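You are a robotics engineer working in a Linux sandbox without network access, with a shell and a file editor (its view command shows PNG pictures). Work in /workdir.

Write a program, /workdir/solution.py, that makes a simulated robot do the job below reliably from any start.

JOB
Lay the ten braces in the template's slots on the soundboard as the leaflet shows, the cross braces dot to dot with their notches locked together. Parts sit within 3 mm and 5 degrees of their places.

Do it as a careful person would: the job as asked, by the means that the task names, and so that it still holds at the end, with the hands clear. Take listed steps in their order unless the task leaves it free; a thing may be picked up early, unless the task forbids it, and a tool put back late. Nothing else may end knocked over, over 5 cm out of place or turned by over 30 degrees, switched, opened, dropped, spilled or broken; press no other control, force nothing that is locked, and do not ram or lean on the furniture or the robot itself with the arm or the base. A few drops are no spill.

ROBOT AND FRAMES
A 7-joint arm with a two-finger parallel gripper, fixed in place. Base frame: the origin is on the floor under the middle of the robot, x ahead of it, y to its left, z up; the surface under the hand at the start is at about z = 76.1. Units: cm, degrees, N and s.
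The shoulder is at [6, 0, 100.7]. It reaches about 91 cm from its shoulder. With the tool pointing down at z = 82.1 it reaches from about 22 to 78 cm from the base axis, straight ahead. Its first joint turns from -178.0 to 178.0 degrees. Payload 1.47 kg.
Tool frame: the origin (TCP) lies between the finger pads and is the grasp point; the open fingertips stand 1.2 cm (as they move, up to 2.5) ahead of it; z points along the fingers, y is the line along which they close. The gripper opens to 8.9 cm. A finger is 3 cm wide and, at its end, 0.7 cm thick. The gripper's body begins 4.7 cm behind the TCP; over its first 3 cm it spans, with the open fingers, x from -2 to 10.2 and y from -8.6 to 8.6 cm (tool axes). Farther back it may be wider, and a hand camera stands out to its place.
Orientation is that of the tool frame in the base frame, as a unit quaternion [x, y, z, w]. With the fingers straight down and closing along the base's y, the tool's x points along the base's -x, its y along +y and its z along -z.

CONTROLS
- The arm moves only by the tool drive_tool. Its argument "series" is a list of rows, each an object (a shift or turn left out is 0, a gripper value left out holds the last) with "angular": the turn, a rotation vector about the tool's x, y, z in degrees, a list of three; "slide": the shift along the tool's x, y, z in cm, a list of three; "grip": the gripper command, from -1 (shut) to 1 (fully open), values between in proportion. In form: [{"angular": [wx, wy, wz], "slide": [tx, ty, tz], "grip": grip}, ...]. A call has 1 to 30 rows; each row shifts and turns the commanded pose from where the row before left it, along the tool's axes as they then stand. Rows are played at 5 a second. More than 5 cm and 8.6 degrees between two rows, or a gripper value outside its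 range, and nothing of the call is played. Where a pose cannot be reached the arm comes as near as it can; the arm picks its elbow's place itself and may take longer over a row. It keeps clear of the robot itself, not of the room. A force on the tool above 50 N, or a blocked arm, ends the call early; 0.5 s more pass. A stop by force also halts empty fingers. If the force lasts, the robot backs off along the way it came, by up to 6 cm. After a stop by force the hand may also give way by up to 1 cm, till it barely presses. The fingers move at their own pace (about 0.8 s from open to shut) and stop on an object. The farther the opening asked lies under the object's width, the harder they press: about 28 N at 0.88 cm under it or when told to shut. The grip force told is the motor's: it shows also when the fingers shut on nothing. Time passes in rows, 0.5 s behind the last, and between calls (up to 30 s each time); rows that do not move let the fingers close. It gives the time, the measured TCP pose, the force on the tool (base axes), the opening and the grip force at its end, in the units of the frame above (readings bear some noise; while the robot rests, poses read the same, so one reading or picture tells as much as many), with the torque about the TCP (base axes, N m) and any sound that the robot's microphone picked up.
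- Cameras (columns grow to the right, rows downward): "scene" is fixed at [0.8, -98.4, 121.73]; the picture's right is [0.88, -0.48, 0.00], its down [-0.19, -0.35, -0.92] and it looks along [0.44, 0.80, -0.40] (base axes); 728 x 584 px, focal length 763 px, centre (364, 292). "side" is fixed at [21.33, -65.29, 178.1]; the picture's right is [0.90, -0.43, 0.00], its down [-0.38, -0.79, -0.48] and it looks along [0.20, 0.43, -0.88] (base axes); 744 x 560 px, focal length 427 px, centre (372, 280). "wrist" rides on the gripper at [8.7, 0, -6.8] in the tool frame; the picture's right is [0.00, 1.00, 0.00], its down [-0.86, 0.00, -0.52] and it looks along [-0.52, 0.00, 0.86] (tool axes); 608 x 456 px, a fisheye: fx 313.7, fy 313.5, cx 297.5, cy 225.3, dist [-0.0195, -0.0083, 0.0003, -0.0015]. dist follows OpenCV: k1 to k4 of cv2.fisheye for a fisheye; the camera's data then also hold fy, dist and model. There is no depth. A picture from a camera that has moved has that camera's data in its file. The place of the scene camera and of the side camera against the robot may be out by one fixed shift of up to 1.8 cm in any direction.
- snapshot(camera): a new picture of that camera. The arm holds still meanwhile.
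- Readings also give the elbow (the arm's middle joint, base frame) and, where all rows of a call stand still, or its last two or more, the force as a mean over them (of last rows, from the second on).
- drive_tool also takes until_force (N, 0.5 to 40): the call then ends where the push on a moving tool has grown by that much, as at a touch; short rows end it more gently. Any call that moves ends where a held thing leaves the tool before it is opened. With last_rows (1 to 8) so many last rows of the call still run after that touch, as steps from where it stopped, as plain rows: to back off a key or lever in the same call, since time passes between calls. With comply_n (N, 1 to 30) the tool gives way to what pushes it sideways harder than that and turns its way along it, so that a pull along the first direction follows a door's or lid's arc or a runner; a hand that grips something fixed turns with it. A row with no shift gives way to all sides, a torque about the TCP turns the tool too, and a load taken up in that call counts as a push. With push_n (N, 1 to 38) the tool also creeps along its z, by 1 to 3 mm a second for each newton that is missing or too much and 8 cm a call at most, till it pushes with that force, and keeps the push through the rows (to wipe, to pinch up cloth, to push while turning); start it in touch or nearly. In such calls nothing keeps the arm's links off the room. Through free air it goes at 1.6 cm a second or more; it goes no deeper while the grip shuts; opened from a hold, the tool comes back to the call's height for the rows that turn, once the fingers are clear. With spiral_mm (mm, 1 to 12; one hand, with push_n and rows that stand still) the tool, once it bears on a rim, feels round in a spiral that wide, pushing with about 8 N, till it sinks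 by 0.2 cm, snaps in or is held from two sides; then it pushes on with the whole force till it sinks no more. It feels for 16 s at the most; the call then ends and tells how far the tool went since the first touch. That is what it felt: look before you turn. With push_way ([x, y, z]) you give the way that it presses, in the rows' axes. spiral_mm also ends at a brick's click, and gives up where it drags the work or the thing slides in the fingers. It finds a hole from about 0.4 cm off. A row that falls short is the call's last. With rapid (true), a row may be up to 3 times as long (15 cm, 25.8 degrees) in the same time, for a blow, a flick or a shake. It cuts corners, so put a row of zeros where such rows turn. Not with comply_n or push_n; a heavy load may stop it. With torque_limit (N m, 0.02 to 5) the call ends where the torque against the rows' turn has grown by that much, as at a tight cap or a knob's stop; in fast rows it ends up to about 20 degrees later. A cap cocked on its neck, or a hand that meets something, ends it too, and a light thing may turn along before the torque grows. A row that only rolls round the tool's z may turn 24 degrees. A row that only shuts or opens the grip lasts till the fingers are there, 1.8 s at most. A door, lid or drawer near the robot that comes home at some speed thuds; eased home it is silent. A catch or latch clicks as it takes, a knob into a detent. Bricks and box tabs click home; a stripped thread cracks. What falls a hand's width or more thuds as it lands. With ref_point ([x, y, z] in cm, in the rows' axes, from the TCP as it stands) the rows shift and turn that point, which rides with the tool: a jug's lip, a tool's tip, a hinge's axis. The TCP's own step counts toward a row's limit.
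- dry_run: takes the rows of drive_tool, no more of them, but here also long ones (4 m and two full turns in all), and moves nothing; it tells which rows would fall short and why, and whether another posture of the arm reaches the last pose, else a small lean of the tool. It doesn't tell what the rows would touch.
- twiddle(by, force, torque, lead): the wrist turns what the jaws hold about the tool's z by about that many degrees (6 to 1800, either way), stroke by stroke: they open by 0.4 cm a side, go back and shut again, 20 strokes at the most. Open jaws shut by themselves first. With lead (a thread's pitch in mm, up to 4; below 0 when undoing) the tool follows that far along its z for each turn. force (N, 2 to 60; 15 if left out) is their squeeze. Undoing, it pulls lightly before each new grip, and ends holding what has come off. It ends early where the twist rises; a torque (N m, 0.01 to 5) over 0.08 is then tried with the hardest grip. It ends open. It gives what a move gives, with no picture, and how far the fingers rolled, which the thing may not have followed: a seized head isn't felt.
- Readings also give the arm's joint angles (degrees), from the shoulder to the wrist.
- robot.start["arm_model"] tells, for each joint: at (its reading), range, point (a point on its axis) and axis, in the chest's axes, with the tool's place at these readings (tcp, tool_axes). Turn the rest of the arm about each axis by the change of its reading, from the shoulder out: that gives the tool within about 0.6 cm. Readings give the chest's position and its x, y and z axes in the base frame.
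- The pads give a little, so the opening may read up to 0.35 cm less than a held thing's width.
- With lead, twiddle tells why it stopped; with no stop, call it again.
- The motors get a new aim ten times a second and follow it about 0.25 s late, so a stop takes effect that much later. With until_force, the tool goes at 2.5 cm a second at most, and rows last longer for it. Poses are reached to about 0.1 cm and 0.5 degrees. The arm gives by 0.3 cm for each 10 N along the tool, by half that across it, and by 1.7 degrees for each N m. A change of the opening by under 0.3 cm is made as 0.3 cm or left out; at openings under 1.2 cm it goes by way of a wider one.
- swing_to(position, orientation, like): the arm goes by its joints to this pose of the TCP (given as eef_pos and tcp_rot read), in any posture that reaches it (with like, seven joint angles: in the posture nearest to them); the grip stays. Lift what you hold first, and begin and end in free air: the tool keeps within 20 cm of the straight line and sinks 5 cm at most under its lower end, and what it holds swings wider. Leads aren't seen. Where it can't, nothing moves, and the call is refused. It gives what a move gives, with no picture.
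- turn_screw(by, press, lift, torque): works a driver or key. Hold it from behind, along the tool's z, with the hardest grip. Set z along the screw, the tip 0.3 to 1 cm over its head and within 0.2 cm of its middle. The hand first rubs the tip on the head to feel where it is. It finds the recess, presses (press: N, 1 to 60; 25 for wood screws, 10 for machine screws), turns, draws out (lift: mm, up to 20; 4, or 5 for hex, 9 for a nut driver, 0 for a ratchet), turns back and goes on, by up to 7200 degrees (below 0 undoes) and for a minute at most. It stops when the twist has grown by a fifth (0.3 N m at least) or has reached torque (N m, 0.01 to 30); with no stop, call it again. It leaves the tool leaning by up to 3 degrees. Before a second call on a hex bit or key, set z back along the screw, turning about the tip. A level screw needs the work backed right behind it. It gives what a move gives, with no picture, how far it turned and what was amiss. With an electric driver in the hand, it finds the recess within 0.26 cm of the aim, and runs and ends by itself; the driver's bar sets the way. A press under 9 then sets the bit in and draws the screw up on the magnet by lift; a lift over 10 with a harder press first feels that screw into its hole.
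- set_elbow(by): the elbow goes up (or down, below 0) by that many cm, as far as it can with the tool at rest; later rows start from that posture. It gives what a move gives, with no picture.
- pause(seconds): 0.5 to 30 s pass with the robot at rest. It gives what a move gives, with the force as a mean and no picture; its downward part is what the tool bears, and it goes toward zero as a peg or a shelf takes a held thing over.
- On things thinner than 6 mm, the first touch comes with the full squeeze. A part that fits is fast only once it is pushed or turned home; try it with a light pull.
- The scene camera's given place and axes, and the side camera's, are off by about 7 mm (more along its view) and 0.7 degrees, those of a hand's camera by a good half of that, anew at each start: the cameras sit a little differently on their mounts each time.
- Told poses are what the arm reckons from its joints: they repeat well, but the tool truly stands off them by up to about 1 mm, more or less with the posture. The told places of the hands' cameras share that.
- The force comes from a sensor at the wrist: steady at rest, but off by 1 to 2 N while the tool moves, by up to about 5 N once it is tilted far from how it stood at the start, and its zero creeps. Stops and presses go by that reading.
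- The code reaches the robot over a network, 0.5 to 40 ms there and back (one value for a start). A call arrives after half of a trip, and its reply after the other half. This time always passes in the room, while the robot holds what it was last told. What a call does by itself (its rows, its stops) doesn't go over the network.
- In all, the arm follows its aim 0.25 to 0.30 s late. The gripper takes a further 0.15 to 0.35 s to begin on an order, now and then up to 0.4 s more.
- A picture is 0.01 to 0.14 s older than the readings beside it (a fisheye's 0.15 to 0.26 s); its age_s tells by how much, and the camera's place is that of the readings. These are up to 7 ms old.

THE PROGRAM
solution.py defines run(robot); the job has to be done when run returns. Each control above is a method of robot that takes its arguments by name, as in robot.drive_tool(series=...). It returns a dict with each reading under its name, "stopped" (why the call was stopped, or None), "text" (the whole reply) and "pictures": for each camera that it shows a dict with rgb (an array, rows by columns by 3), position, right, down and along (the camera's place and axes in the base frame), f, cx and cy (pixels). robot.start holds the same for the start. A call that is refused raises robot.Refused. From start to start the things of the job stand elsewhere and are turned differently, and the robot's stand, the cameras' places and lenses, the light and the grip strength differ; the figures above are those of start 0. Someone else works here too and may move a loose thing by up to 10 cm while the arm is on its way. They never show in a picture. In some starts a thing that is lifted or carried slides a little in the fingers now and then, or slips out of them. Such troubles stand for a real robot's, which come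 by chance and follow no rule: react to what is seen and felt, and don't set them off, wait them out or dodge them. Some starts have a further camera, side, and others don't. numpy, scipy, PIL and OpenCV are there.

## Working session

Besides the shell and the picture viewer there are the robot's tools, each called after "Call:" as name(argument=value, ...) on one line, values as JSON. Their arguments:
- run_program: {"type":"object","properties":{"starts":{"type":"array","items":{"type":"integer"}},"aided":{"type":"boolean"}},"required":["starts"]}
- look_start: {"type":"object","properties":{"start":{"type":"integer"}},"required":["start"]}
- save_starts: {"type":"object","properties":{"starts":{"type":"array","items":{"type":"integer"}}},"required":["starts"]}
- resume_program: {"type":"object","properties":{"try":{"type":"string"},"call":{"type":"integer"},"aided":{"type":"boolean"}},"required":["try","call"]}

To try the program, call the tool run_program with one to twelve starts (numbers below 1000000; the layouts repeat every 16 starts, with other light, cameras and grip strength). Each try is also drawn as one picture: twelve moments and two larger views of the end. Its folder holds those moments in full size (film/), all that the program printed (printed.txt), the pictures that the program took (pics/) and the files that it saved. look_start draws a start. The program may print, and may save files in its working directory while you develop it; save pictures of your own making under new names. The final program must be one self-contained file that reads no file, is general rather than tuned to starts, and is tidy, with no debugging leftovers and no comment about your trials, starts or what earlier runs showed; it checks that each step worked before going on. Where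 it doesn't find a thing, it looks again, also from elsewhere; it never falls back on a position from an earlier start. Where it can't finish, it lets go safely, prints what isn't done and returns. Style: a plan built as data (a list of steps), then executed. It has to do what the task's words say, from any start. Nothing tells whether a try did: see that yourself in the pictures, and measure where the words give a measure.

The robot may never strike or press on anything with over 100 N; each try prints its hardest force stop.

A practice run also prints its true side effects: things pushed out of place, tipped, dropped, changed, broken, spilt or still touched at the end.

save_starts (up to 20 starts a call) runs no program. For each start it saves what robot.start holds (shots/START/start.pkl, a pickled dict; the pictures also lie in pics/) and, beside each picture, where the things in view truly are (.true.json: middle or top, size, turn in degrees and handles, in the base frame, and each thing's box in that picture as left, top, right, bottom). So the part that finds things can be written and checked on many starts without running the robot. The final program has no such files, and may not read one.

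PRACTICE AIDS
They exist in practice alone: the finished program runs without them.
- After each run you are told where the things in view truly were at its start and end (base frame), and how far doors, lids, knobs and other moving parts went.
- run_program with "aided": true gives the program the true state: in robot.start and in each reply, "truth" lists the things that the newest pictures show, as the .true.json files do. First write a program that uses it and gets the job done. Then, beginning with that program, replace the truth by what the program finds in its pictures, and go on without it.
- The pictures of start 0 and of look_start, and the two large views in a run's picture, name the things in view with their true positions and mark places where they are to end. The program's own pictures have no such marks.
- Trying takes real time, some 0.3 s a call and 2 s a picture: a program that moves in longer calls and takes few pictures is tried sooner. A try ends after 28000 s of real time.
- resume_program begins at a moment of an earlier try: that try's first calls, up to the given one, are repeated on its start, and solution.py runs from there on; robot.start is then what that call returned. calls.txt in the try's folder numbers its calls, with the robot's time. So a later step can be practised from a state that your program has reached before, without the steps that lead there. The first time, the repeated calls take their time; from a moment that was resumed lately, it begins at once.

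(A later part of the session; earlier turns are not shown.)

View /tmp/m_side.png

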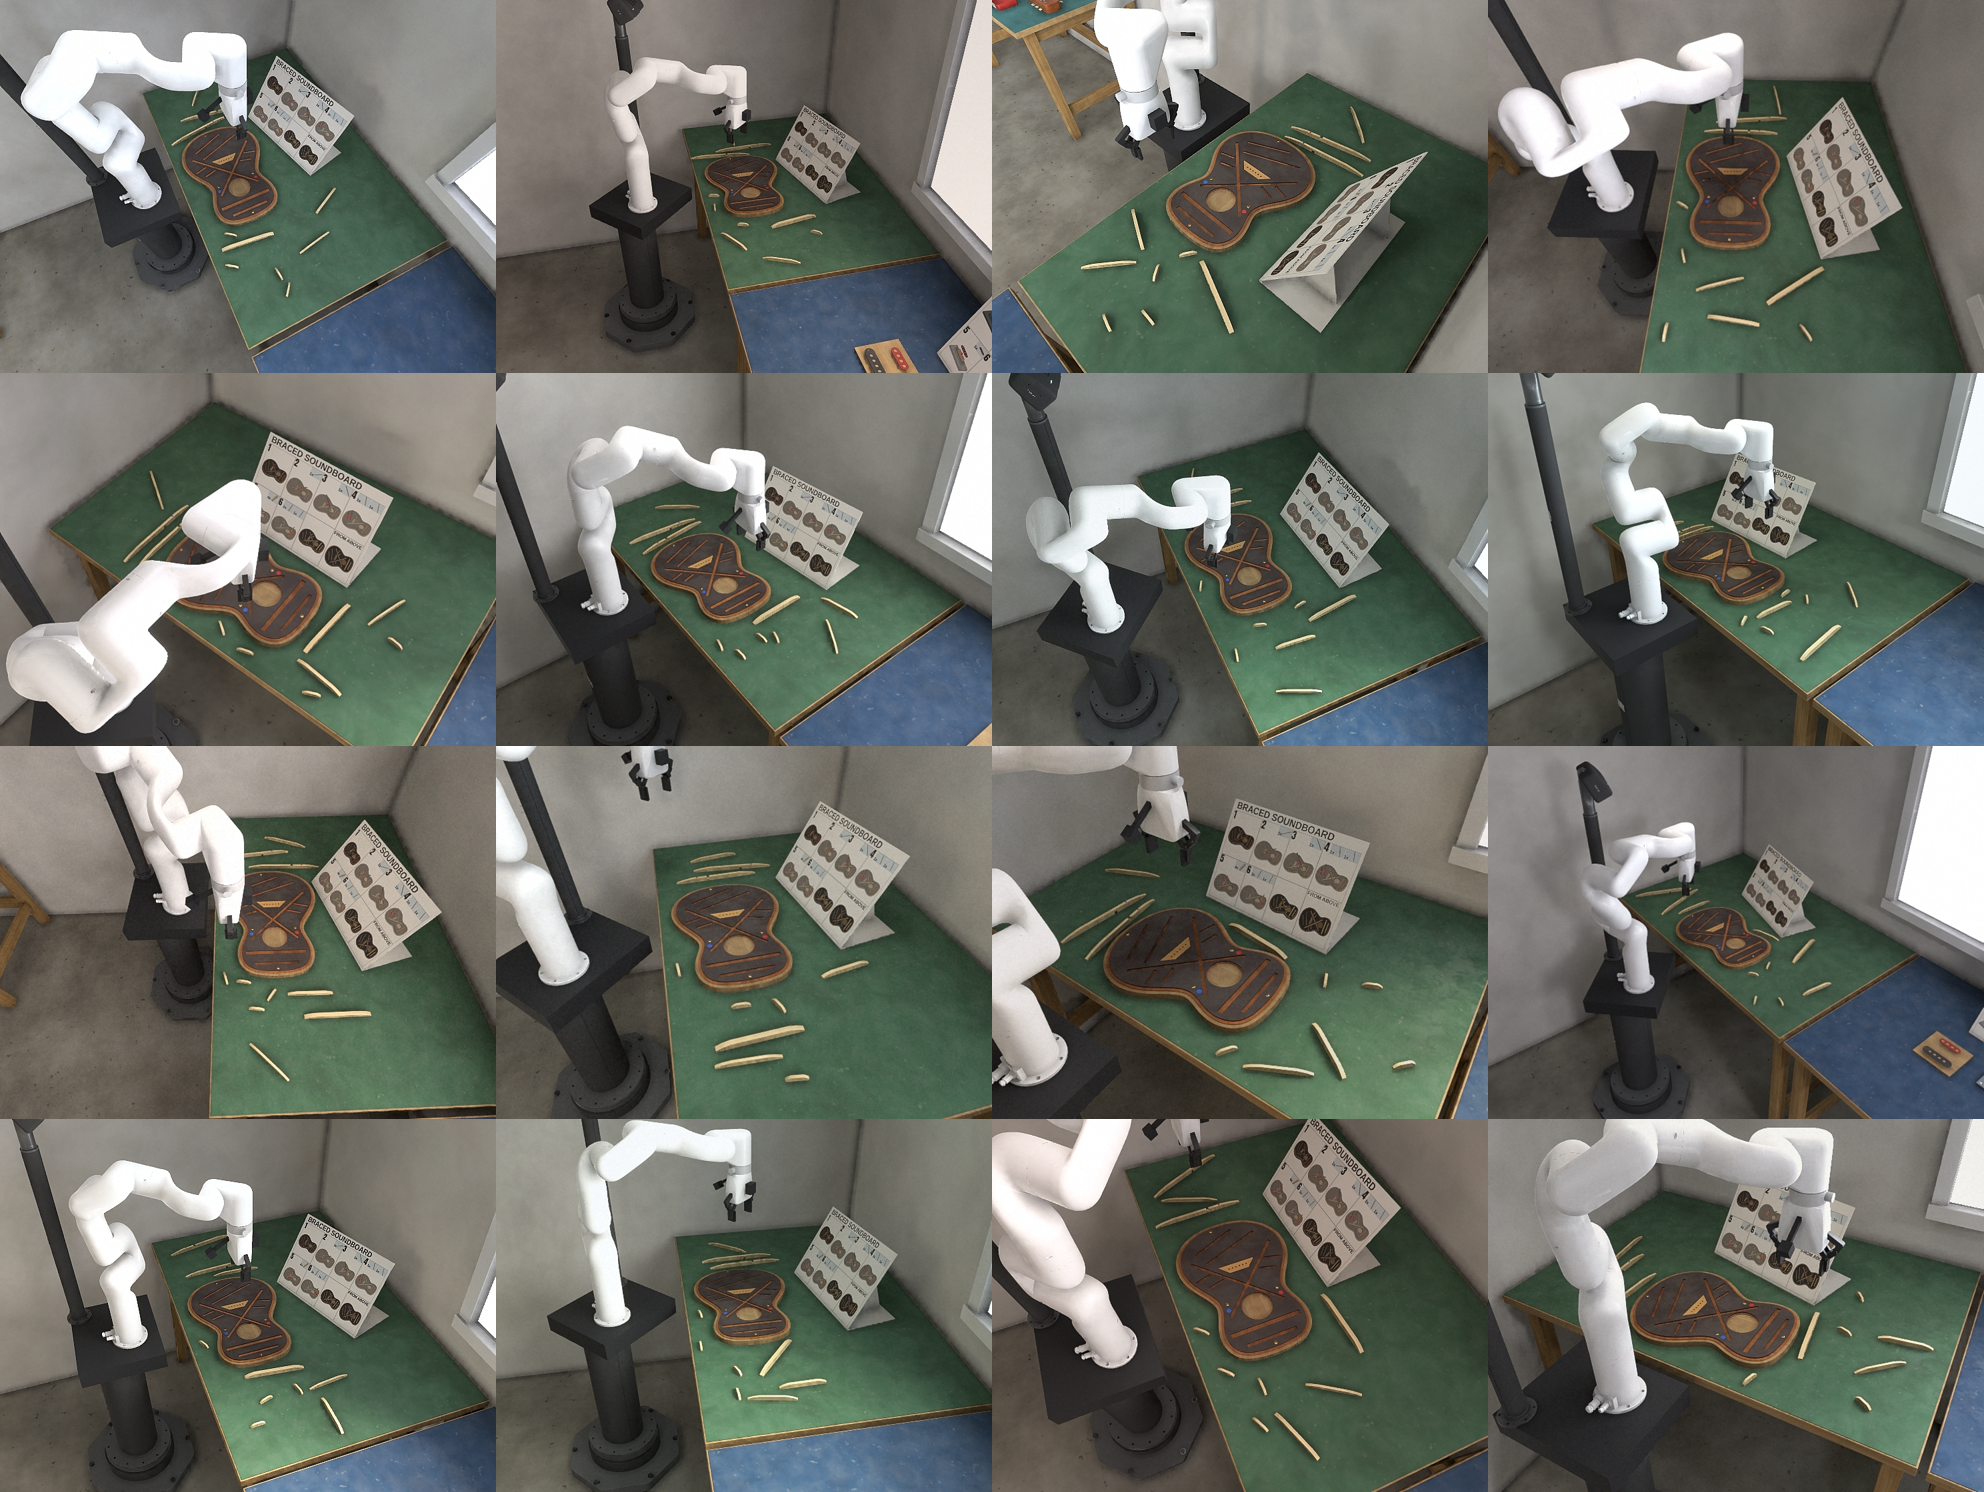

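```bash
mkdir -p /workdir/dev; cd /workdir; cat > dev/x_common.py <<'EOF'
import numpy as np, pickle, time, os
from scipy.spatial.transform import Rotation as Rot
LOG=[]
class X:
    def __init__(s,robot):
        s.r=robot; s.last=robot.start
    def pose(s):
        return np.array(s.last['eef_pos']),Rot.from_quat(s.last['tcp_rot']).as_matrix()
    def drive(s,rows,**k):
        s.last=s.r.drive_tool(series=rows,**k); return s.last
    def goto(s,p,R,step=3.0,grip=None,**k):
        p0,R0=s.pose(); p=np.array(p,float)
        w=Rot.from_matrix(R0.T@R).as_rotvec()
        n=int(max(1,np.ceil(np.linalg.norm(p-p0)/step),np.ceil(np.degrees(np.linalg.norm(w))/8)))
        rows=[]
        for i in range(n):
            Ri=R0@Rot.from_rotvec(w*i/n).as_matrix()
            row={'angular':list(np.degrees(w)/n),'slide':list(Ri.T@(p-p0)/n)}
            if grip is not None: row['grip']=grip
            rows.append(row)
        for i in range(0,n,30):
            s.drive(rows[i:i+30],**k)
        p1,R1=s.pose()
        print('goto',np.round(p,2),'err',np.round(p1-p,2),np.round(np.degrees(Rot.from_matrix(R.T@R1).as_rotvec()),2),s.last['stopped'],s.last['joint angles'],s.last['time_s'],s.last['ft_force'],s.last['finger_gap'],list(s.last.get('pictures',{})))
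    def snap(s,tag,cam='wrist'):
        d=s.r.snapshot(camera=cam)
        LOG.append((tag,d))
        return d
    def save(s,name='log.pkl'):
        pickle.dump(LOG,open(name,'wb'))
def down(yaw,pitch=0,roll=0):
    """yaw: heading of the tool's -x; pitch>0 turns the camera to look more straight down"""
    R0=np.diag([-1.,1,-1])
    return Rot.from_euler('z',yaw,degrees=True).as_matrix()@R0@Rot.from_euler('YX',[pitch,roll],degrees=True).as_matrix()
CAM=np.array([8.66,0,-6.75]); ALONG=np.array([-0.517,0,0.856])
def look(target,dist,R):
    return np.array(target)-R@(CAM+ALONG*dist)
EOF
cat dev/x_common.py > solution.py; cat >> solution.py <<'EOF'
def run(robot):
    x=X(robot)
    print(os.getcwd(), [a for a in dir(robot) if not a.startswith('_')])
    print(robot.start.keys())
    r=robot.pause(seconds=0.5); print(r.keys(), r['text'])
    d=x.snap('start'); print(d.keys(), d['text'])
    print(robot.dry_run(series=[{'slide':[-40,0,25]}]))
    t=time.time()
    for yaw,pitch,tg,dist in [(0,30,(42,-4,76.1),36),(0,0,(42,-4,76.1),30),(60,15,(42,-4,76.1),30),(90,15,(42,-4,76.1),30),(-60,15,(42,-4,76.1),30),(-90,15,(42,-4,76.1),30),
        (0,30,(42,-18,76.1),22),(0,30,(42,-8,76.1),22),(0,30,(36,2,76.1),22),(0,30,(48,2,76.1),22),(0,30,(42,10,76.1),22),
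        (70,15,(42,8,76.1),20),(70,15,(36,2,76.1),20),(70,15,(48,2,76.1),20),(70,15,(42,-8,76.1),20),(70,15,(42,-18,76.1),20),
        (-70,15,(42,-18,76.1),20),(-70,15,(42,-8,76.1),20),(-70,15,(36,2,76.1),20),(-70,15,(48,2,76.1),20),(-70,15,(42,8,76.1),20),
        (0,-25,(70,0,84),30),(10,-25,(72,8,86),26)]:
        R=down(yaw,pitch); x.goto(look(tg,dist,R),R); x.snap('board')
    print(x.last['text'])
    print(time.time()-t)
    x.save()
EOF
```

```text
(no output)
```

Call:
run_program(starts=[0], aided=true)

```text
start 0: the program ran to its end; ended at 43 s after 49 calls; force stops 0; side effects: none; picture: runs/003_start0/film.png
truly, at the start (base frame, cm): red-dotted cross brace middle [46.1, 29.1, 74.8], turned -7.0 degrees; blue-dotted cross brace middle [37.8, 22.1, 74.8], turned 10.0 degrees; long tone bar middle [45.5, 45.5, 74.7], turned 54.0 degrees; short tone bar middle [57.5, -46.6, 74.7], turned -170.0 degrees; wide transverse brace middle [35.1, -35.6, 74.8], turned -7.0 degrees; narrow transverse brace middle [70.9, -33.5, 74.7], turned 26.0 degrees; finger brace middle [40.3, -56.9, 74.7], turned 50.0 degrees; finger brace middle [25.9, -41.3, 74.7], turned 145.0 degrees; finger brace middle [39.9, -50.9, 74.7], turned 95.0 degrees; finger brace middle [30.3, -30.3, 74.7], turned -36.0 degrees; leaflet middle [75.8, 1.8, 87.3], turned -77.0 degrees
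truly, at the end (base frame, cm): red-dotted cross brace middle [46.1, 29.1, 74.8], turned -7.0 degrees; blue-dotted cross brace middle [37.8, 22.1, 74.8], turned 10.0 degrees; long tone bar middle [45.5, 45.5, 74.7], turned 54.0 degrees; short tone bar middle [57.5, -46.6, 74.7], turned -170.0 degrees; wide transverse brace middle [35.1, -35.6, 74.8], turned -7.0 degrees; narrow transverse brace middle [70.9, -33.5, 74.7], turned 26.0 degrees; finger brace middle [40.3, -56.9, 74.7], turned 50.0 degrees; finger brace middle [25.9, -41.3, 74.7], turned 145.0 degrees; finger brace middle [39.9, -50.9, 74.7], turned 95.0 degrees; finger brace middle [30.3, -30.3, 74.7], turned -36.0 degrees; leaflet middle [75.8, 1.8, 87.3], turned -77.0 degrees
 86.7, 69.2, 130.3, 134.2] 20.6 [-0.4, -0.3, 0.2] 8.88 []
goto [45.69 10.   87.92] err [ 0.07  0.01 -0.03] [-0.45 -0.45  0.35] None [-111.9, -93.5, 70.7, 100.4, 69.5, 133.6, 137.6] 22.0 [-0.3, -0.6, 0.0] 8.88 []
goto [42.36  9.   86.55] err [-0.02 -0.03  0.05] [-0.26  0.23 -0.24] None [-81.4, -95.6, 73.2, 129.8, 68.0, 103.1, 74.6] 24.4 [-0.7, 0.0, 0.0] 8.88 []
goto [36.36  3.   86.55] err [-0.04 -0.03 -0.01] [-0.11 -0.21 -0.06] None [-75.1, -96.3, 72.1, 145.1, 64.7, 99.7, 66.1] 25.5 [-0.4, 0.0, 0.1] 8.88 []
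goto [48.36  3.   86.55] err [ 0.16  0.03 -0.01] [0.19 0.15 0.08] None [-95.7, -90.7, 76.2, 122.1, 68.9, 96.8, 69.2] 27.1 [-0.2, -0.3, 0.1] 8.88 []
goto [42.36 -7.   86.55] err [-0.07  0.01  0.02] [ 0.21 -0.26 -0.01] None [-97.7, -91.0, 75.3, 137.0, 67.9, 91.8, 53.1] 28.4 [-0.4, -0.1, 0.0] 8.88 []
goto [ 42.36 -17.    86.55] err [ 0.02 -0.06  0.06] [-0.12  0.2  -0.06] None [-113.8, -87.8, 77.3, 134.0, 69.5, 86.1, 40.8] 29.8 [-0.2, -0.1, -0.1] 8.88 []
goto [ 42.36 -19.    86.55] err [-0.05  0.05 -0.02] [ 0.19 -0.28  0.16] None [-141.0, -86.7, 74.3, 119.9, 75.5, 116.2, 166.6] 34.0 [0.3, -0.9, 0.1] 8.88 []
goto [42.36 -9.   86.55] err [-0.03 -0.05  0.05] [ 0.01  0.43 -0.05] None [-124.1, -89.7, 71.6, 128.7, 76.6, 119.4, 175.1] 36.1 [-0.2, -0.5, 0.1] 8.88 []
goto [36.36  1.   86.55] err [ 1.39 -2.6   0.15] [-0.08 -0.01 -0.64] None [-117.8, -115.5, 59.4, 140.3, 83.0, 143.7, 175.3] 38.2 [-0.2, -0.1, 0.1] 8.88 []
goto [48.36  1.   86.55] err [-10.5   -2.66   0.16] [-0.08 -0.01 -0.64] None [-118.0, -115.4, 59.4, 140.1, 83.1, 143.6, 175.4] 39.0 [-0.5, -0.2, 0.1] 8.88 []
goto [42.36  7.   86.55] err [-4.4  -8.5   0.15] [ 0.34  0.39 -0.59] None [-118.0, -115.1, 59.5, 139.5, 83.0, 143.8, 175.7] 39.7 [-0.1, -0.3, 0.3] 8.88 []
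goto [55.79  0.   98.26] err [-0.01 -0.02  0.15] [-0.25 -0.18 -0.06] None [-107.2, -94.7, 58.7, 128.1, 95.2, 102.6, 129.5] 42.3 [0.1, -0.3, 0.0] 8.88 []
goto [61.28  6.11 98.03] err [ 0.02  0.05 -0.08] [ 0.15 -0.03  0.21] None [-109.0, -93.6, 61.2, 116.9, 100.7, 102.1, 130.0] 43.5 [-0.4, -0.5, 0.0] 8.88 []
time_s: 43.5
eef_pos: [61.3, 6.16, 97.95]
tcp_rot: [-0.083, 0.973, 0.018, 0.216]
ft_force: [-0.4, -0.5, 0.0]
wrist_torque: [0.06, -0.06, 0.03]
finger_gap: 8.88
finger_force: 0.1
joint angles: [-109.0, -93.6, 61.2, 116.9, 100.7, 102.1, 130.0]
elbow: [19.9, 26.3, 101.38]
joints allow a turn about the tool's z of: [40.0, -310.0]
chest position: [0.02, 0.01, 100.7]
chest axes: [[1.0, 0.0, 0.0], [0.0, 1.0, 0.0], [0.0, 0.0, 1.0]]
73.48241829872131
```

```bash
cd /workdir; ls runs/003_start0 runs/003_start0/*; head -c 5000 runs/003_start0/printed.txt; head -20 runs/003_start0/calls.txt
```

```text
runs/003_start0/calls.txt
runs/003_start0/film.png
runs/003_start0/log.pkl
runs/003_start0/printed.txt
runs/003_start0/solution.py

runs/003_start0:
calls.txt
film
film.png
log.pkl
pics
printed.txt
solution.py

runs/003_start0/film:
00_0s.png
01_6s.png
02_6s.png
03_12s.png
04_18s.png
05_24s.png
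06_24s.png
07_30s.png
08_36s.png
09_42s.png
10_42s.png
11_43s.png

runs/003_start0/pics:
000_scene.json
000_scene.png
000_side.json
000_side.png
000_wrist.json
000_wrist.png
002_wrist.json
002_wrist.png
005_wrist.json
005_wrist.png
007_wrist.json
007_wrist.png
010_wrist.json
010_wrist.png
012_wrist.json
012_wrist.png
015_wrist.json
015_wrist.png
017_wrist.json
017_wrist.png
019_wrist.json
019_wrist.png
022_wrist.json
022_wrist.png
024_wrist.json
024_wrist.png
026_wrist.json
026_wrist.png
028_wrist.json
028_wrist.png
031_wrist.json
031_wrist.png
033_wrist.json
033_wrist.png
035_wrist.json
035_wrist.png
037_wrist.json
037_wrist.png
040_wrist.json
040_wrist.png
042_wrist.json
042_wrist.png
045_wrist.json
045_wrist.png
047_wrist.json
047_wrist.png
049_wrist.json
049_wrist.png
051_wrist.json
051_wrist.png
054_wrist.json
054_wrist.png
056_wrist.json
056_wrist.png
/workdir/runs/003_start0 ['Refused', 'start']
dict_keys(['stopped', 'text', 'time_s', 'eef_pos', 'tcp_rot', 'ft_force', 'wrist_torque', 'finger_gap', 'finger_force', 'joint angles', 'elbow', 'chest position', 'chest axes', 'truth', 'pictures', 'arm_model'])
dict_keys(['stopped', 'text', 'time_s', 'eef_pos', 'tcp_rot', 'ft_force', 'mean force', 'wrist_torque', 'finger_gap', 'finger_force', 'joint angles', 'elbow', 'chest position', 'chest axes', 'truth', 'pictures']) time_s: 1.1
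eef_pos: [42.74, -9.57, 109.18]
tcp_rot: [0.0, 1.0, 0.0, 0.001]
ft_force: [0.1, 0.0, 0.0]
mean force: [0.0, -0.01, 0.0]
wrist_torque: [-0.01, 0.01, 0.0]
finger_gap: 8.88
finger_force: 0.0
joint angles: [-34.9, -20.1, 16.5, 115.6, 5.7, 83.6, 160.0]
elbow: [2.49, 4.3, 129.88]
chest position: [0.02, 0.01, 100.7]
chest axes: [[1.0, 0.0, 0.0], [0.0, 1.0, 0.0], [0.0, 0.0, 1.0]]
dict_keys(['stopped', 'text', 'taken', 'truth', 'pictures']) taken
{'stopped': None, 'text': 'would fall short: row 1 (row 1: joint 7 at its end (1 is at the shoulder); short by 7.0 cm and 0.0 degrees; no clear posture reaches the last pose from here; it does with the tool turned by [0.0, -30.0, 0.0] degrees about the base axes)', 'would fall short': 'row 1 (row 1: joint 7 at its end (1 is at the shoulder); short by 7.0 cm and 0.0 degrees; no clear posture reaches the last pose from here; it does with the tool turned by [0.0, -30.0, 0.0] degrees about the base axes)', 'truth': [{'name': 'red-dotted cross brace', 'centre': [46.1, 29.1, 74.8], 'size': [29.5, 0.8, 1.6], 'yaw': -7.0, 'tilt': 0, 'foot_top_z': [74.0, 75.6]}, {'name': 'blue-dotted cross brace', 'centre': [37.8, 22.1, 74.8], 'size': [29.5, 0.8, 1.6], 'yaw': 10.0, 'tilt': 0, 'foot_top_z': [74.0, 75.6]}, {'name': 'long tone bar', 'centre': [45.5, 45.5, 74.7], 'size': [19.1, 0.7, 1.4], 'yaw': 54.0, 'tilt': 0, 'foot_top_z': [74.0, 75.4]}, {'name': 'short tone bar', 'centre': [57.5, -46.6, 74.7], 'size': [14.4, 0.7, 1.4], 'yaw': -170.0, 'tilt': 0, 'foot_top_z': [74.0, 75.4]}, {'name': 'wide transverse brace', 'centre': [35.1, -35.6, 74.8], 'size': [20.4, 1.2, 1.7], 'yaw': -7.0, 'tilt': 0, 'foot_top_z': [74.0, 75.7]}, {'name': 'narrow transverse brace', 'centre': [70.9, -33.5, 74.7], 'size': [14.4, 0.9, 1.5], 'yaw': 26.0, 'tilt': 0, 'foot_top_z': [74.0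, 75.5]}, {'name': 'finger brace', 'centre': [40.3, -56.9, 74.7], 'size': [4.8, 0.7, 1.4], 'yaw': 50.0, 'tilt': 0, 'foot_top_z': [74.0, 75.3]}, {'name': 'finger brace', 'centre': [25.9, -41.3, 74.7], 'size': [4.8, 0.7, 1.4], 'yaw': 145.0, 'tilt': 0, 'foot_top_z': [74.0, 75.3]}, {'name': 'finger brace', 'centre': [39.9, -50.9, 74.7], 'size': [4.8, 0.7, 1.4], 'yaw': 95.0, 'tilt': 0, 'foot_top_z': [74.0, 75.3]}, {'name': 'finger brace', 'centre': [30.3, -30.3, 74.7], 'size': [4.8, 0.7, 1.4], 'yaw': -36.0, 'tilt': 0, 'foot_top_z': [74.0, 75.3]}, {'name': 'leaflet', 'centre': [75.8, 1.8, 87.3], 'size': [42.0, 19.3, 26.5], 'yaw': -77.0, 'tilt': 0, 'foot_top_z': [74.0, 100.5]}], 'pictures': {}}
goto [ 45.41  -4.   101.92] err [ 0.01 -0.01  0.04] [ 0.03 -0.09 -0.11] None [0.1, 10.0, -4.9, 95.3, -1.7, 104.6, 174.8] 2.6 [-0.1, -0.4, -0.1] 8.88 []
goto [35.15 -4.   95.03] err [-0.03  0.05 -0.02] [0.   0.11 0.11] None [-7.7, -34.6, 0.0, 150.7, -0.1, 64.0, 172.5] 4.2 [-0.4, -0.2, 0.1] 8.88 []
goto [41.14 -5.49 96.16] err [ 0.02 -0.01  0.  ] [-0.12 -0.08 -0.02] None [0.3, -16.0, -1.1, 133.9, -14.1, 70.1, 125.0] 6.3 [-0.2, -0.1, -0.1] 8.88 []
goto [42.   -5.72 96.16] err [-0.01 -0.07  0.02] [-0.02  0.11  0.16] None [3.2, -20.4, -3.5, 139.1, -18.5, 62.5, 98.8] 7.7 [-0.3, -0.2, 0.0] 8.88 []
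goto [41.14 -2.51 96.16] err [-0.    0.06 -0.11] [-0.   -0.12 -0.25] None [-112.5, -78.9, 60.9, 124.8, 62.0, 121.3, 175.2] 12.4 [-0.2, -0.6, 0.0] 8.88 []
goto [42.   -2.28 96.16] err [-0.49 -0.13 -0.06] [  4.42  -0.22 -16.14] None [-136.0, -108.5, 42.6, 123.4, 77.5, 154.0, 175.5] 13.5 [-0.5, -0.2, -0.1] 8.88 []
goto [ 45.69 -18.    87.92] err [ 0.06  0.08 -0.02] [-0.19  0.13 -0.17] None [-145.2, -97.6, 69.2, 95.8, 64.9, 124.1, 106.6] 16.2 [-0.1, -0.1, -0.3] 8.88 []
goto [45.69 -8.   87.92] err [-0.09 -0.05 -0.03] [ 0.11 -0.2   0.03] None [-131.8, -99.6, 67.7, 101.7, 65.5, 129.4, 113.5] 17.6 [0.0, -0.1, 0.3] 8.88 []
goto [39.69  2.   87.92] err [-0.    0.04  0.05] [-0.08  0.13 -0.14] None [-110.3, -97.2, 70.2, 115.9, 60.4, 129.7, 120.3] 19.1 [0.1, -0.4, 0.0] 8.88 []
goto [51.69  2.   87.92] err [ 0.01 -0.01  0.05] [ 0.36  0.13 -0.02] None [-128.3, -90.4, 72.8, 86.7, 69.2, 130.3, 134.2] 20.6 [-0.4, -0.3, 0.2] 8.88 []
goto [45.69 10.   87.92] err [ 0.07  0.01 -0.03] [-0.45 -0.45  0.35] None [-111.9, -93.5, 70.7, 100.4, 69.5, 133.6, 137.6] 22.0 [-0.3, -0.6, 0.0] 8.88 []
goto [42.36  9.   86.55] err [-0.02 -0.03  0.05] [-0.26  0.23 -0.24] None [-81.4, -95.6, 73.2, 129.8, 68.0, 103.1, 74.6] 24.4 [-0.7, 0.0, 0.0] 8.88 []
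goto [36.36  3.   86.55] err [-0.04 -0.03 -0.01] [-0.11 -0.21 -0.06] None [-75.1, -96.3, 72.1, 145.1, 64.7, 99.7, 66.1] 25.5 [-0.4, 0.0, 0.1] 8.88 []
goto [48.36  3.   86.55] err [ 0.161 1.1 s pause
2 1.1 s snapshot
3 1.1 s dry_run
4 2.6 s drive_tool
5 2.6 s snapshot
6 4.2 s drive_tool
7 4.2 s snapshot
8 6.3 s drive_tool
9 6.3 s snapshot
10 7.7 s drive_tool
11 7.7 s snapshot
12 12.4 s drive_tool
13 12.4 s snapshot
14 13.5 s drive_tool
15 13.6 s snapshot
16 16.2 s drive_tool
17 16.2 s snapshot
18 17.6 s drive_tool
19 17.6 s snapshot
20 19.1 s drive_tool
```

View /workdir/runs/003_start0/film.png

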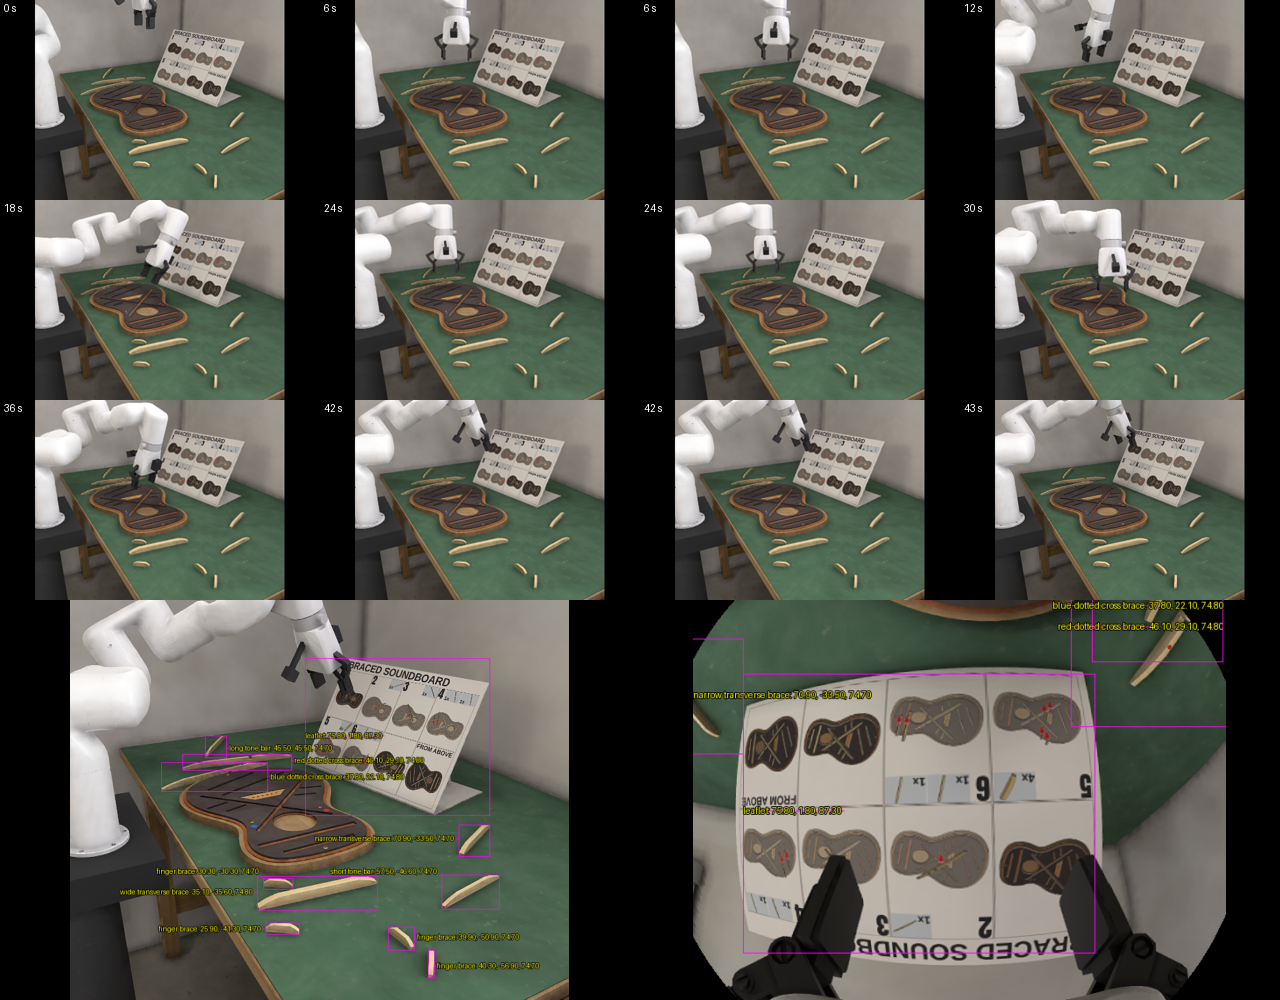

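```bash
cd /workdir; python3 -c "
from PIL import Image
P='runs/003_start0/pics/'
W=Image.new('RGB',(1824,1368))
for i,n in enumerate([5,7,12,19,22,28,31,37,40]):
    W.paste(Image.open(P+f'{n:03d}_wrist.png'),((i%3)*608,(i//3)*456))
W.save('/tmp/a.png')
Image.open(P+'056_wrist.png').rotate(180).crop((130,60,570,400)).resize((1540,1190),Image.LANCZOS).save('/tmp/b.png')
"; cat runs/003_start0/pics/005_wrist.json;  cat runs/003_start0/pics/007_wrist.json
```

```text
{"position": [41.33, -4.03, 112.14], "right": [-0.0026, 1.0, 0.0006], "down": [0.9998, 0.0025, 0.0189], "along": [0.0189, 0.0006, -0.9998], "f": 313.7, "cx": 297.5, "cy": 225.3, "fy": 313.5, "dist": [-0.0195, -0.0083, 0.0003, -0.0015], "model": "fisheye", "age_s": 0.213}{"position": [26.48, -3.91, 101.78], "right": [0.003, 1.0, -0.0019], "down": [0.8577, -0.0016, 0.5141], "along": [0.5141, -0.0032, -0.8577], "f": 313.7, "cx": 297.5, "cy": 225.3, "fy": 313.5, "dist": [-0.0195, -0.0083, 0.0003, -0.0015], "model": "fisheye", "age_s": 0.231}
```

View /tmp/a.png

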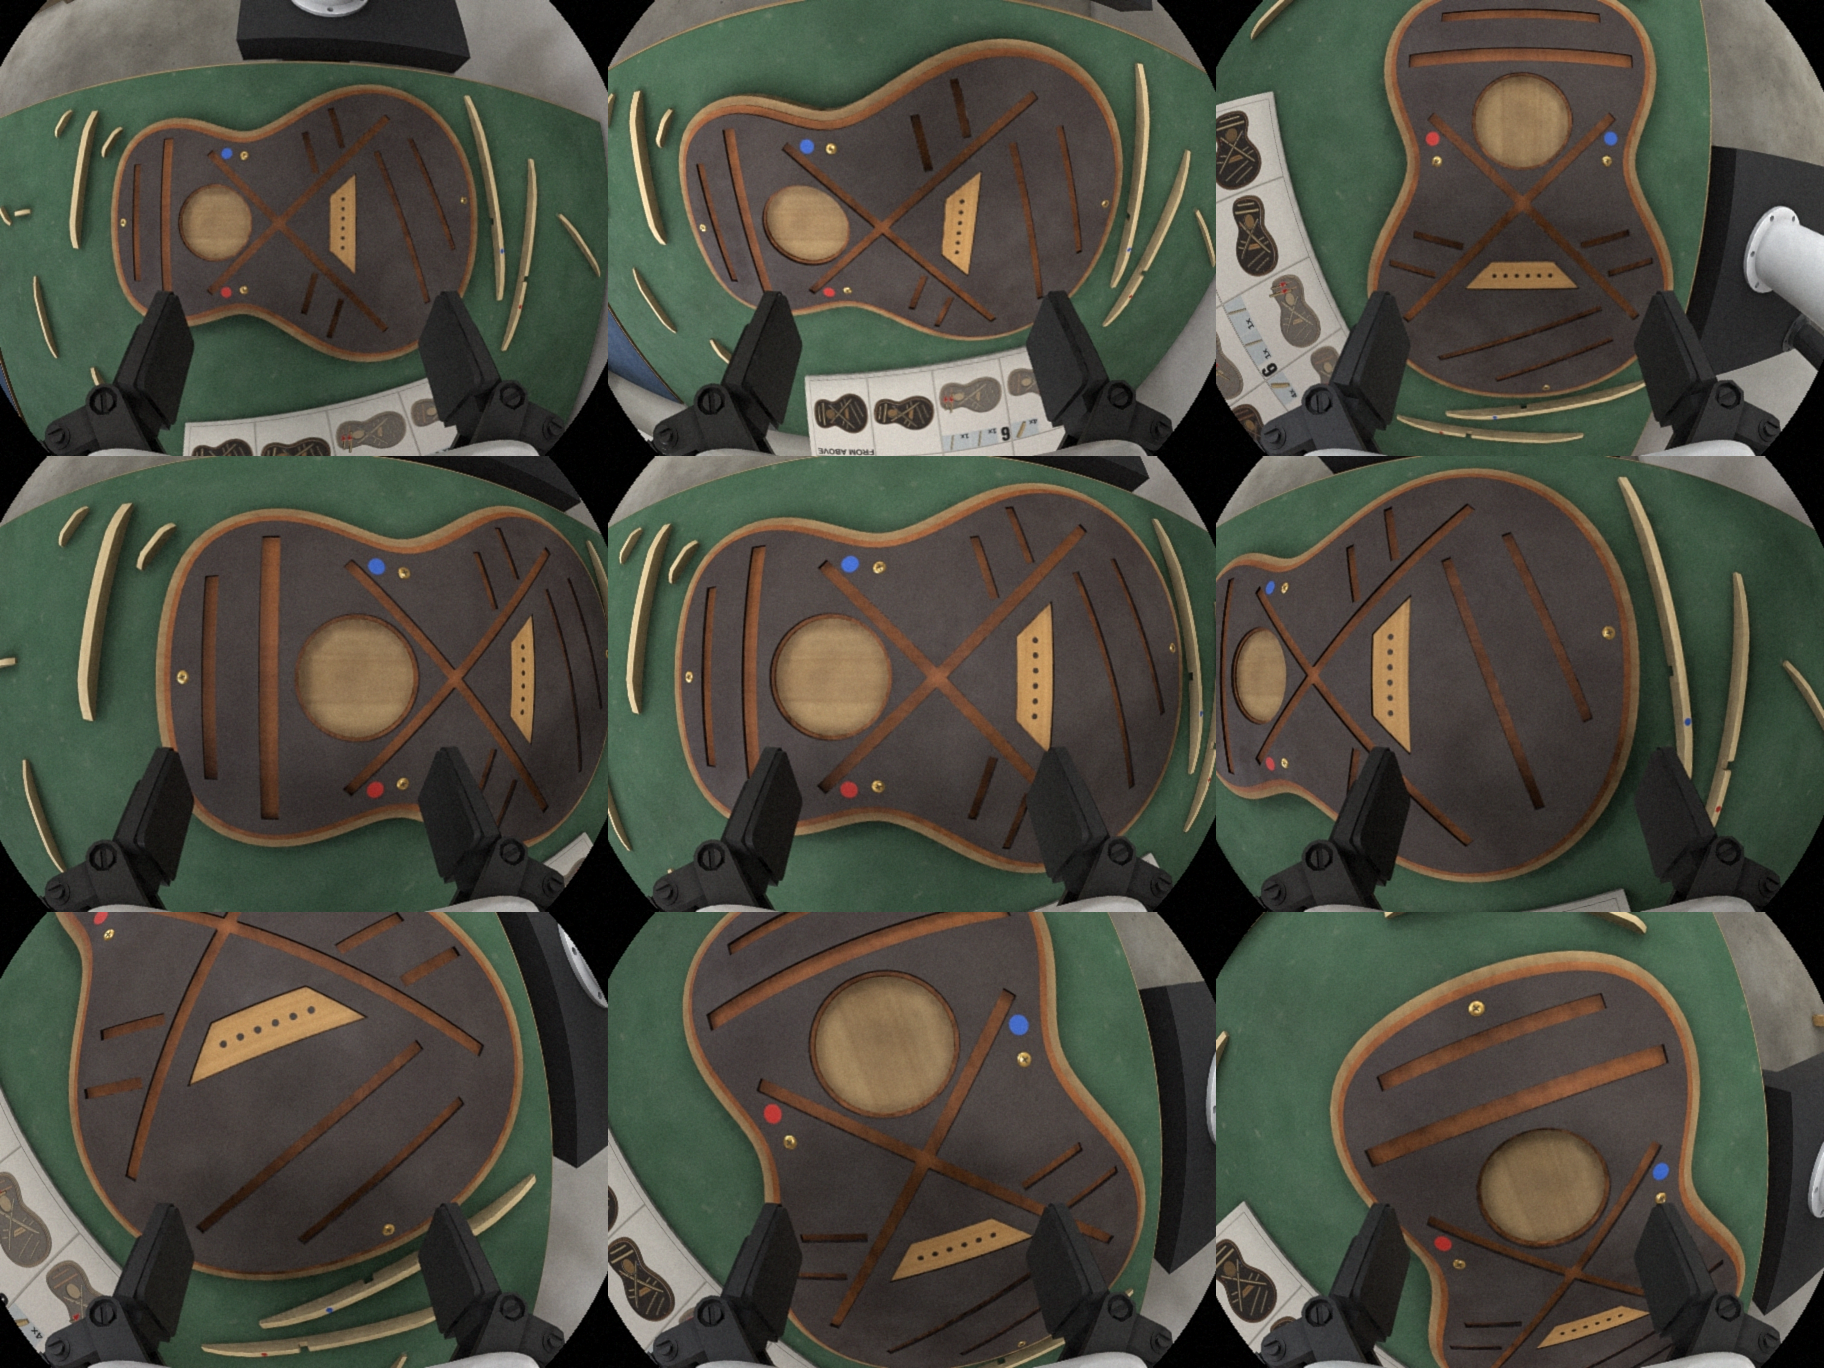

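View /tmp/b.png

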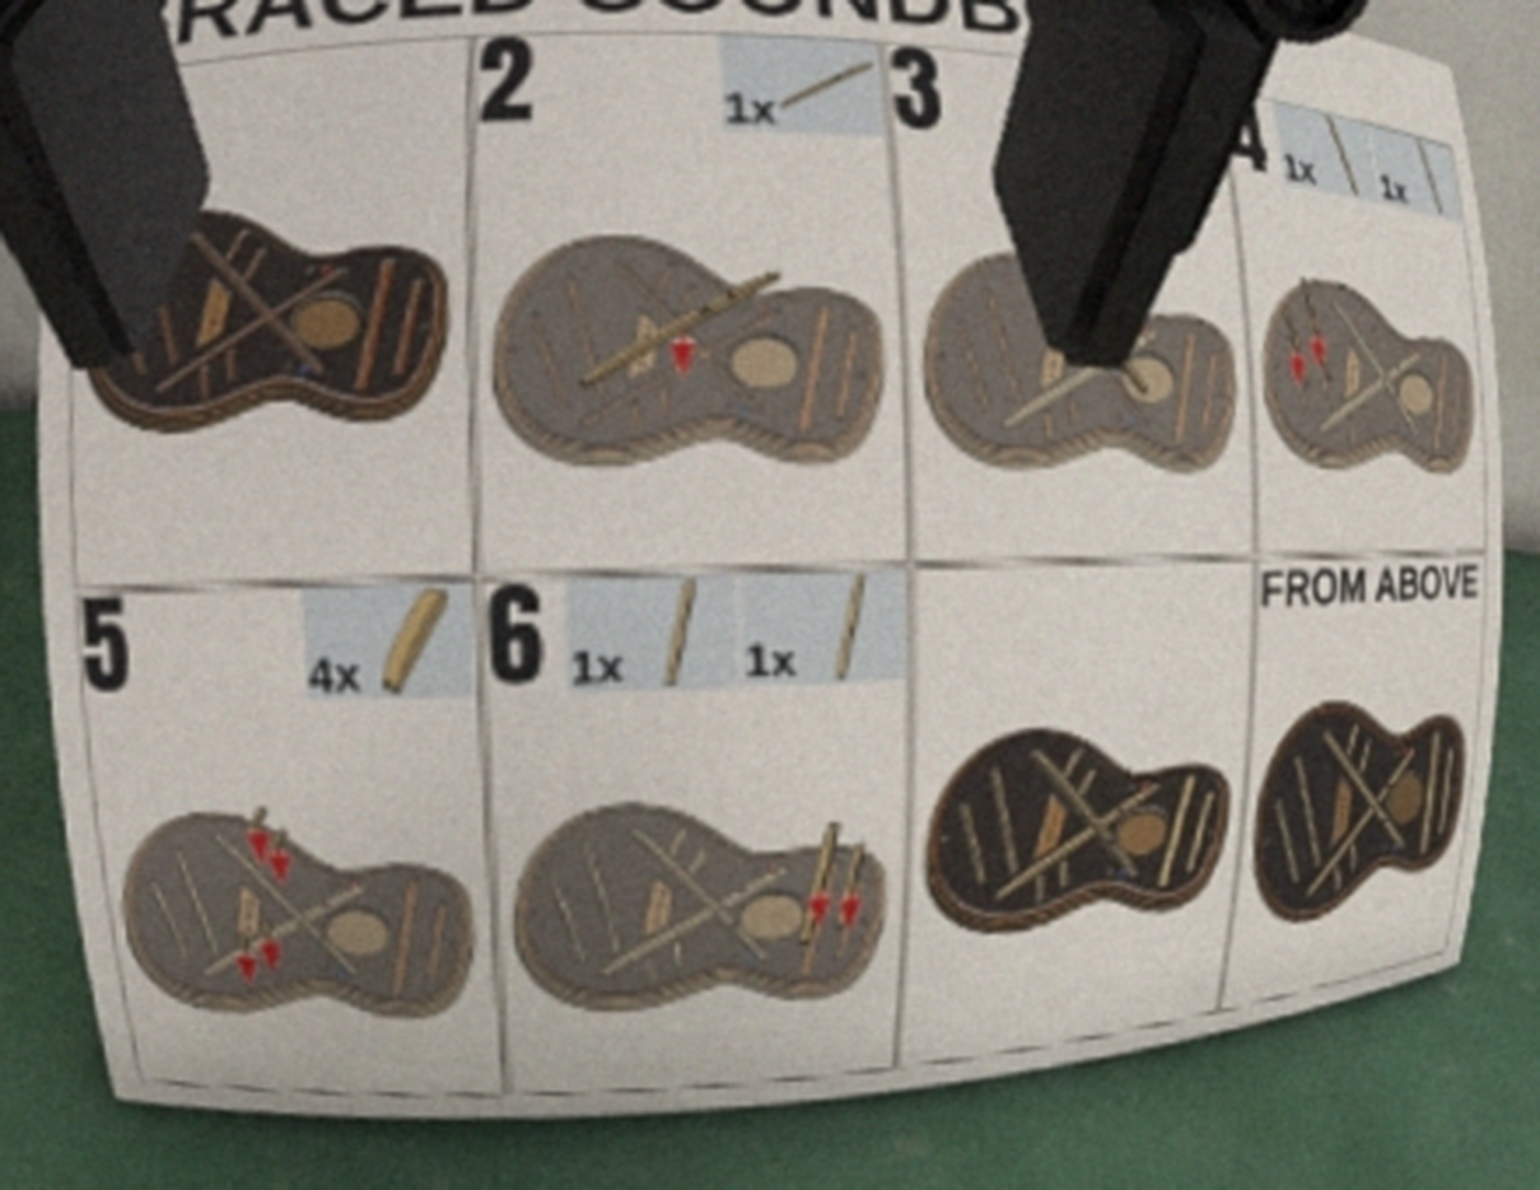

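```bash
cd /workdir; cat > dev/x_common.py <<'EOF'
import numpy as np, pickle, time, os
from scipy.spatial.transform import Rotation as Rot
np.set_printoptions(suppress=True,linewidth=200)
LOG=[]
class X:
    def __init__(s,robot):
        s.r=robot; s.last=robot.start
    def pose(s):
        return np.array(s.last['eef_pos']),Rot.from_quat(s.last['tcp_rot']).as_matrix()
    def drive(s,rows,**k):
        s.last=s.r.drive_tool(series=rows,**k); return s.last
    def rep(s,tag,p=None,R=None):
        p1,R1=s.pose(); L=s.last
        e='' if p is None else f"err {np.round(p1-p,2)} {np.round(np.degrees(Rot.from_matrix(R.T@R1).as_rotvec()),2)}"
        print(tag,p1,e,L['stopped'],L['joint angles'],L['time_s'],L['ft_force'],L['wrist_torque'],L['finger_gap'],L['finger_force'])
    def goto(s,p,R,step=3.0,grip=None,still=2,**k):
        p0,R0=s.pose(); p=np.array(p,float)
        w=Rot.from_matrix(R0.T@R).as_rotvec()
        n=int(max(1,np.ceil(np.linalg.norm(p-p0)/step),np.ceil(np.degrees(np.linalg.norm(w))/8)))
        rows=[]
        for i in range(n):
            Ri=R0@Rot.from_rotvec(w*i/n).as_matrix()
            row={'angular':list(np.degrees(w)/n),'slide':list(Ri.T@(p-p0)/n)}
            if grip is not None: row['grip']=grip
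            rows.append(row)
        rows+=[{'slide':[0,0,0]}]*still
        for i in range(0,len(rows),30):
            s.drive(rows[i:i+30],**k)
            if s.last['stopped']: break
        s.rep('goto',p,R)
    def grip(s,g):
        s.drive([{'grip':g}]); s.rep(f'grip {g}')
    def snap(s,tag,cam='wrist'):
        d=s.r.snapshot(camera=cam)
        LOG.append((tag,d,s.last))
        return d
    def save(s,name='log.pkl'):
        pickle.dump(LOG,open(name,'wb'))
def down(psi,pitch=0,roll=0):
    """psi: heading of the tool's x; pitch>0 turns the camera to look more straight down"""
    R0=np.diag([1.,-1,-1])
    return Rot.from_euler('z',psi,degrees=True).as_matrix()@R0@Rot.from_euler('YX',[pitch,roll],degrees=True).as_matrix()
CAM=np.array([8.66,0,-6.75]); ALONG=np.array([-0.517,0,0.856])
def look(target,dist,R):
    return np.array(target)-R@(CAM+ALONG*dist)
EOF
cat dev/x_common.py > solution.py; cat >> solution.py <<'EOF'
def run(robot):
    x=X(robot)
    R=down(0,20)
    x.last=robot.swing_to(position=[42,-4,105],orientation=list(Rot.from_matrix(R).as_quat()),like=[0,0,0,100,0,90,0]); x.rep('swing',np.array([42,-4,105]),R); print(x.last['text'])
    for i in range(3):
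        x.last=robot.pause(seconds=0.5); x.rep('pause')
    for yaw,pitch,tg,dist in [(0,30,(42,-4,76.1),36),(0,0,(38,-4,76.1),28),(60,15,(42,-4,76.1),30),(110,10,(42,-4,76.1),28),(0,30,(42,-18,76.1),22),(-60,15,(42,-4,76.1),30),(-110,10,(42,-4,76.1),28),
        (-70,15,(42,-18,76.1),20),(-70,15,(42,-8,76.1),20),(-70,15,(36,2,76.1),20),(-70,15,(48,2,76.1),20),(-70,15,(42,8,76.1),20),
        (0,30,(42,-8,76.1),22),(0,30,(36,2,76.1),22),(0,30,(48,2,76.1),22),(0,30,(42,10,76.1),22),
        (70,15,(42,8,76.1),20),(70,15,(36,2,76.1),20),(70,15,(48,2,76.1),20),(70,15,(42,-8,76.1),20),(70,15,(42,-18,76.1),20)]:
        R=down(yaw,pitch); x.goto(look(tg,dist,R),R); x.snap('board')
    # braces from the side
    def side(name,c,yaw,offs,flip=0,dist=17):
        u=np.array([np.cos(np.radians(yaw)),np.sin(np.radians(yaw)),0])
        for o in offs:
            for pitch,roll in ((-12,0),):
                R=down(yaw+90+flip,pitch); x.goto(look(np.array(c)+u*o,dist+3,R),R); x.snap(name)
    R=down(60); x.goto([42,10,90],R)
    side('blue',(37.8,22.1,74.8),10,[-8,0,8])
    side('red',(46.1,29.1,74.8),-7,[-8,0,8])
    side('long',(45.5,45.5,74.7),54,[0],-180)
    R=down(-20); x.goto([42,0,90],R)
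    side('wide',(35.1,-35.6,74.8),-7,[0],-180)
    side('finger',(25.9,-41.3,74.7),145,[0],-180,14)
    side('finger',(39.9,-50.9,74.7),95,[0],-90-90,14)
    side('short',(57.5,-46.6,74.7),10,[0],-180)
    side('narrow',(70.9,-33.5,74.7),26,[0],-180)
    # fingertip reach
    R=down(-30); x.goto([52,-34,80],R)
    for g in (1,0,-0.4,-0.6,-0.8,-1):
        x.grip(g); x.goto([52,-34,77.2],R); x.goto([52,-34,74.6],R,step=0.2,still=0,until_force=3); print(x.last['text']); x.last=robot.pause(seconds=0.5); x.rep('pause'); x.goto([52,-34,79],R); x.snap(f'fingers {g}')
    x.save()
EOF
```

```text
(no output)
```

Call:
run_program(starts=[0])

```text
start 0: the program crashed; ended at 0 s after 1 calls; force stops 0; side effects: none; picture: runs/004_start0/film.png
truly, at the start (base frame, cm): red-dotted cross brace middle [46.1, 29.1, 74.8], turned -7.0 degrees; blue-dotted cross brace middle [37.8, 22.1, 74.8], turned 10.0 degrees; long tone bar middle [45.5, 45.5, 74.7], turned 54.0 degrees; short tone bar middle [57.5, -46.6, 74.7], turned -170.0 degrees; wide transverse brace middle [35.1, -35.6, 74.8], turned -7.0 degrees; narrow transverse brace middle [70.9, -33.5, 74.7], turned 26.0 degrees; finger brace middle [40.3, -56.9, 74.7], turned 50.0 degrees; finger brace middle [25.9, -41.3, 74.7], turned 145.0 degrees; finger brace middle [39.9, -50.9, 74.7], turned 95.0 degrees; finger brace middle [30.3, -30.3, 74.7], turned -36.0 degrees; leaflet middle [75.8, 1.8, 87.3], turned -77.0 degrees
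truly, at the end (base frame, cm): red-dotted cross brace middle [46.1, 29.1, 74.8], turned -7.0 degrees; blue-dotted cross brace middle [37.8, 22.1, 74.8], turned 10.0 degrees; long tone bar middle [45.5, 45.5, 74.7], turned 54.0 degrees; short tone bar middle [57.5, -46.6, 74.7], turned -170.0 degrees; wide transverse brace middle [35.1, -35.6, 74.8], turned -7.0 degrees; narrow transverse brace middle [70.9, -33.5, 74.7], turned 26.0 degrees; finger brace middle [40.3, -56.9, 74.7], turned 50.0 degrees; finger brace middle [25.9, -41.3, 74.7], turned 145.0 degrees; finger brace middle [39.9, -50.9, 74.7], turned 95.0 degrees; finger brace middle [30.3, -30.3, 74.7], turned -36.0 degrees; leaflet middle [75.8, 1.8, 87.3], turned -77.0 degrees
Traceback (most recent call last):
  File "solution.py", line 49, in run
    x.last=robot.swing_to(position=[42,-4,105],orientation=list(Rot.from_matrix(R).as_quat()),like=[0,0,0,100,0,90,0]); x.rep('swing',np.array([42,-4,105]),R); print(x.last['text'])
           ~~~~~~~~~~~~~~^^^^^^^^^^^^^^^^^^^^^^^^^^^^^^^^^^^^^^^^^^^^^^^^^^^^^^^^^^^^^^^^^^^^^^^^^^^^^^^^^^^^^^^^^^^^^
Refused: it found no way there; nothing moved
```

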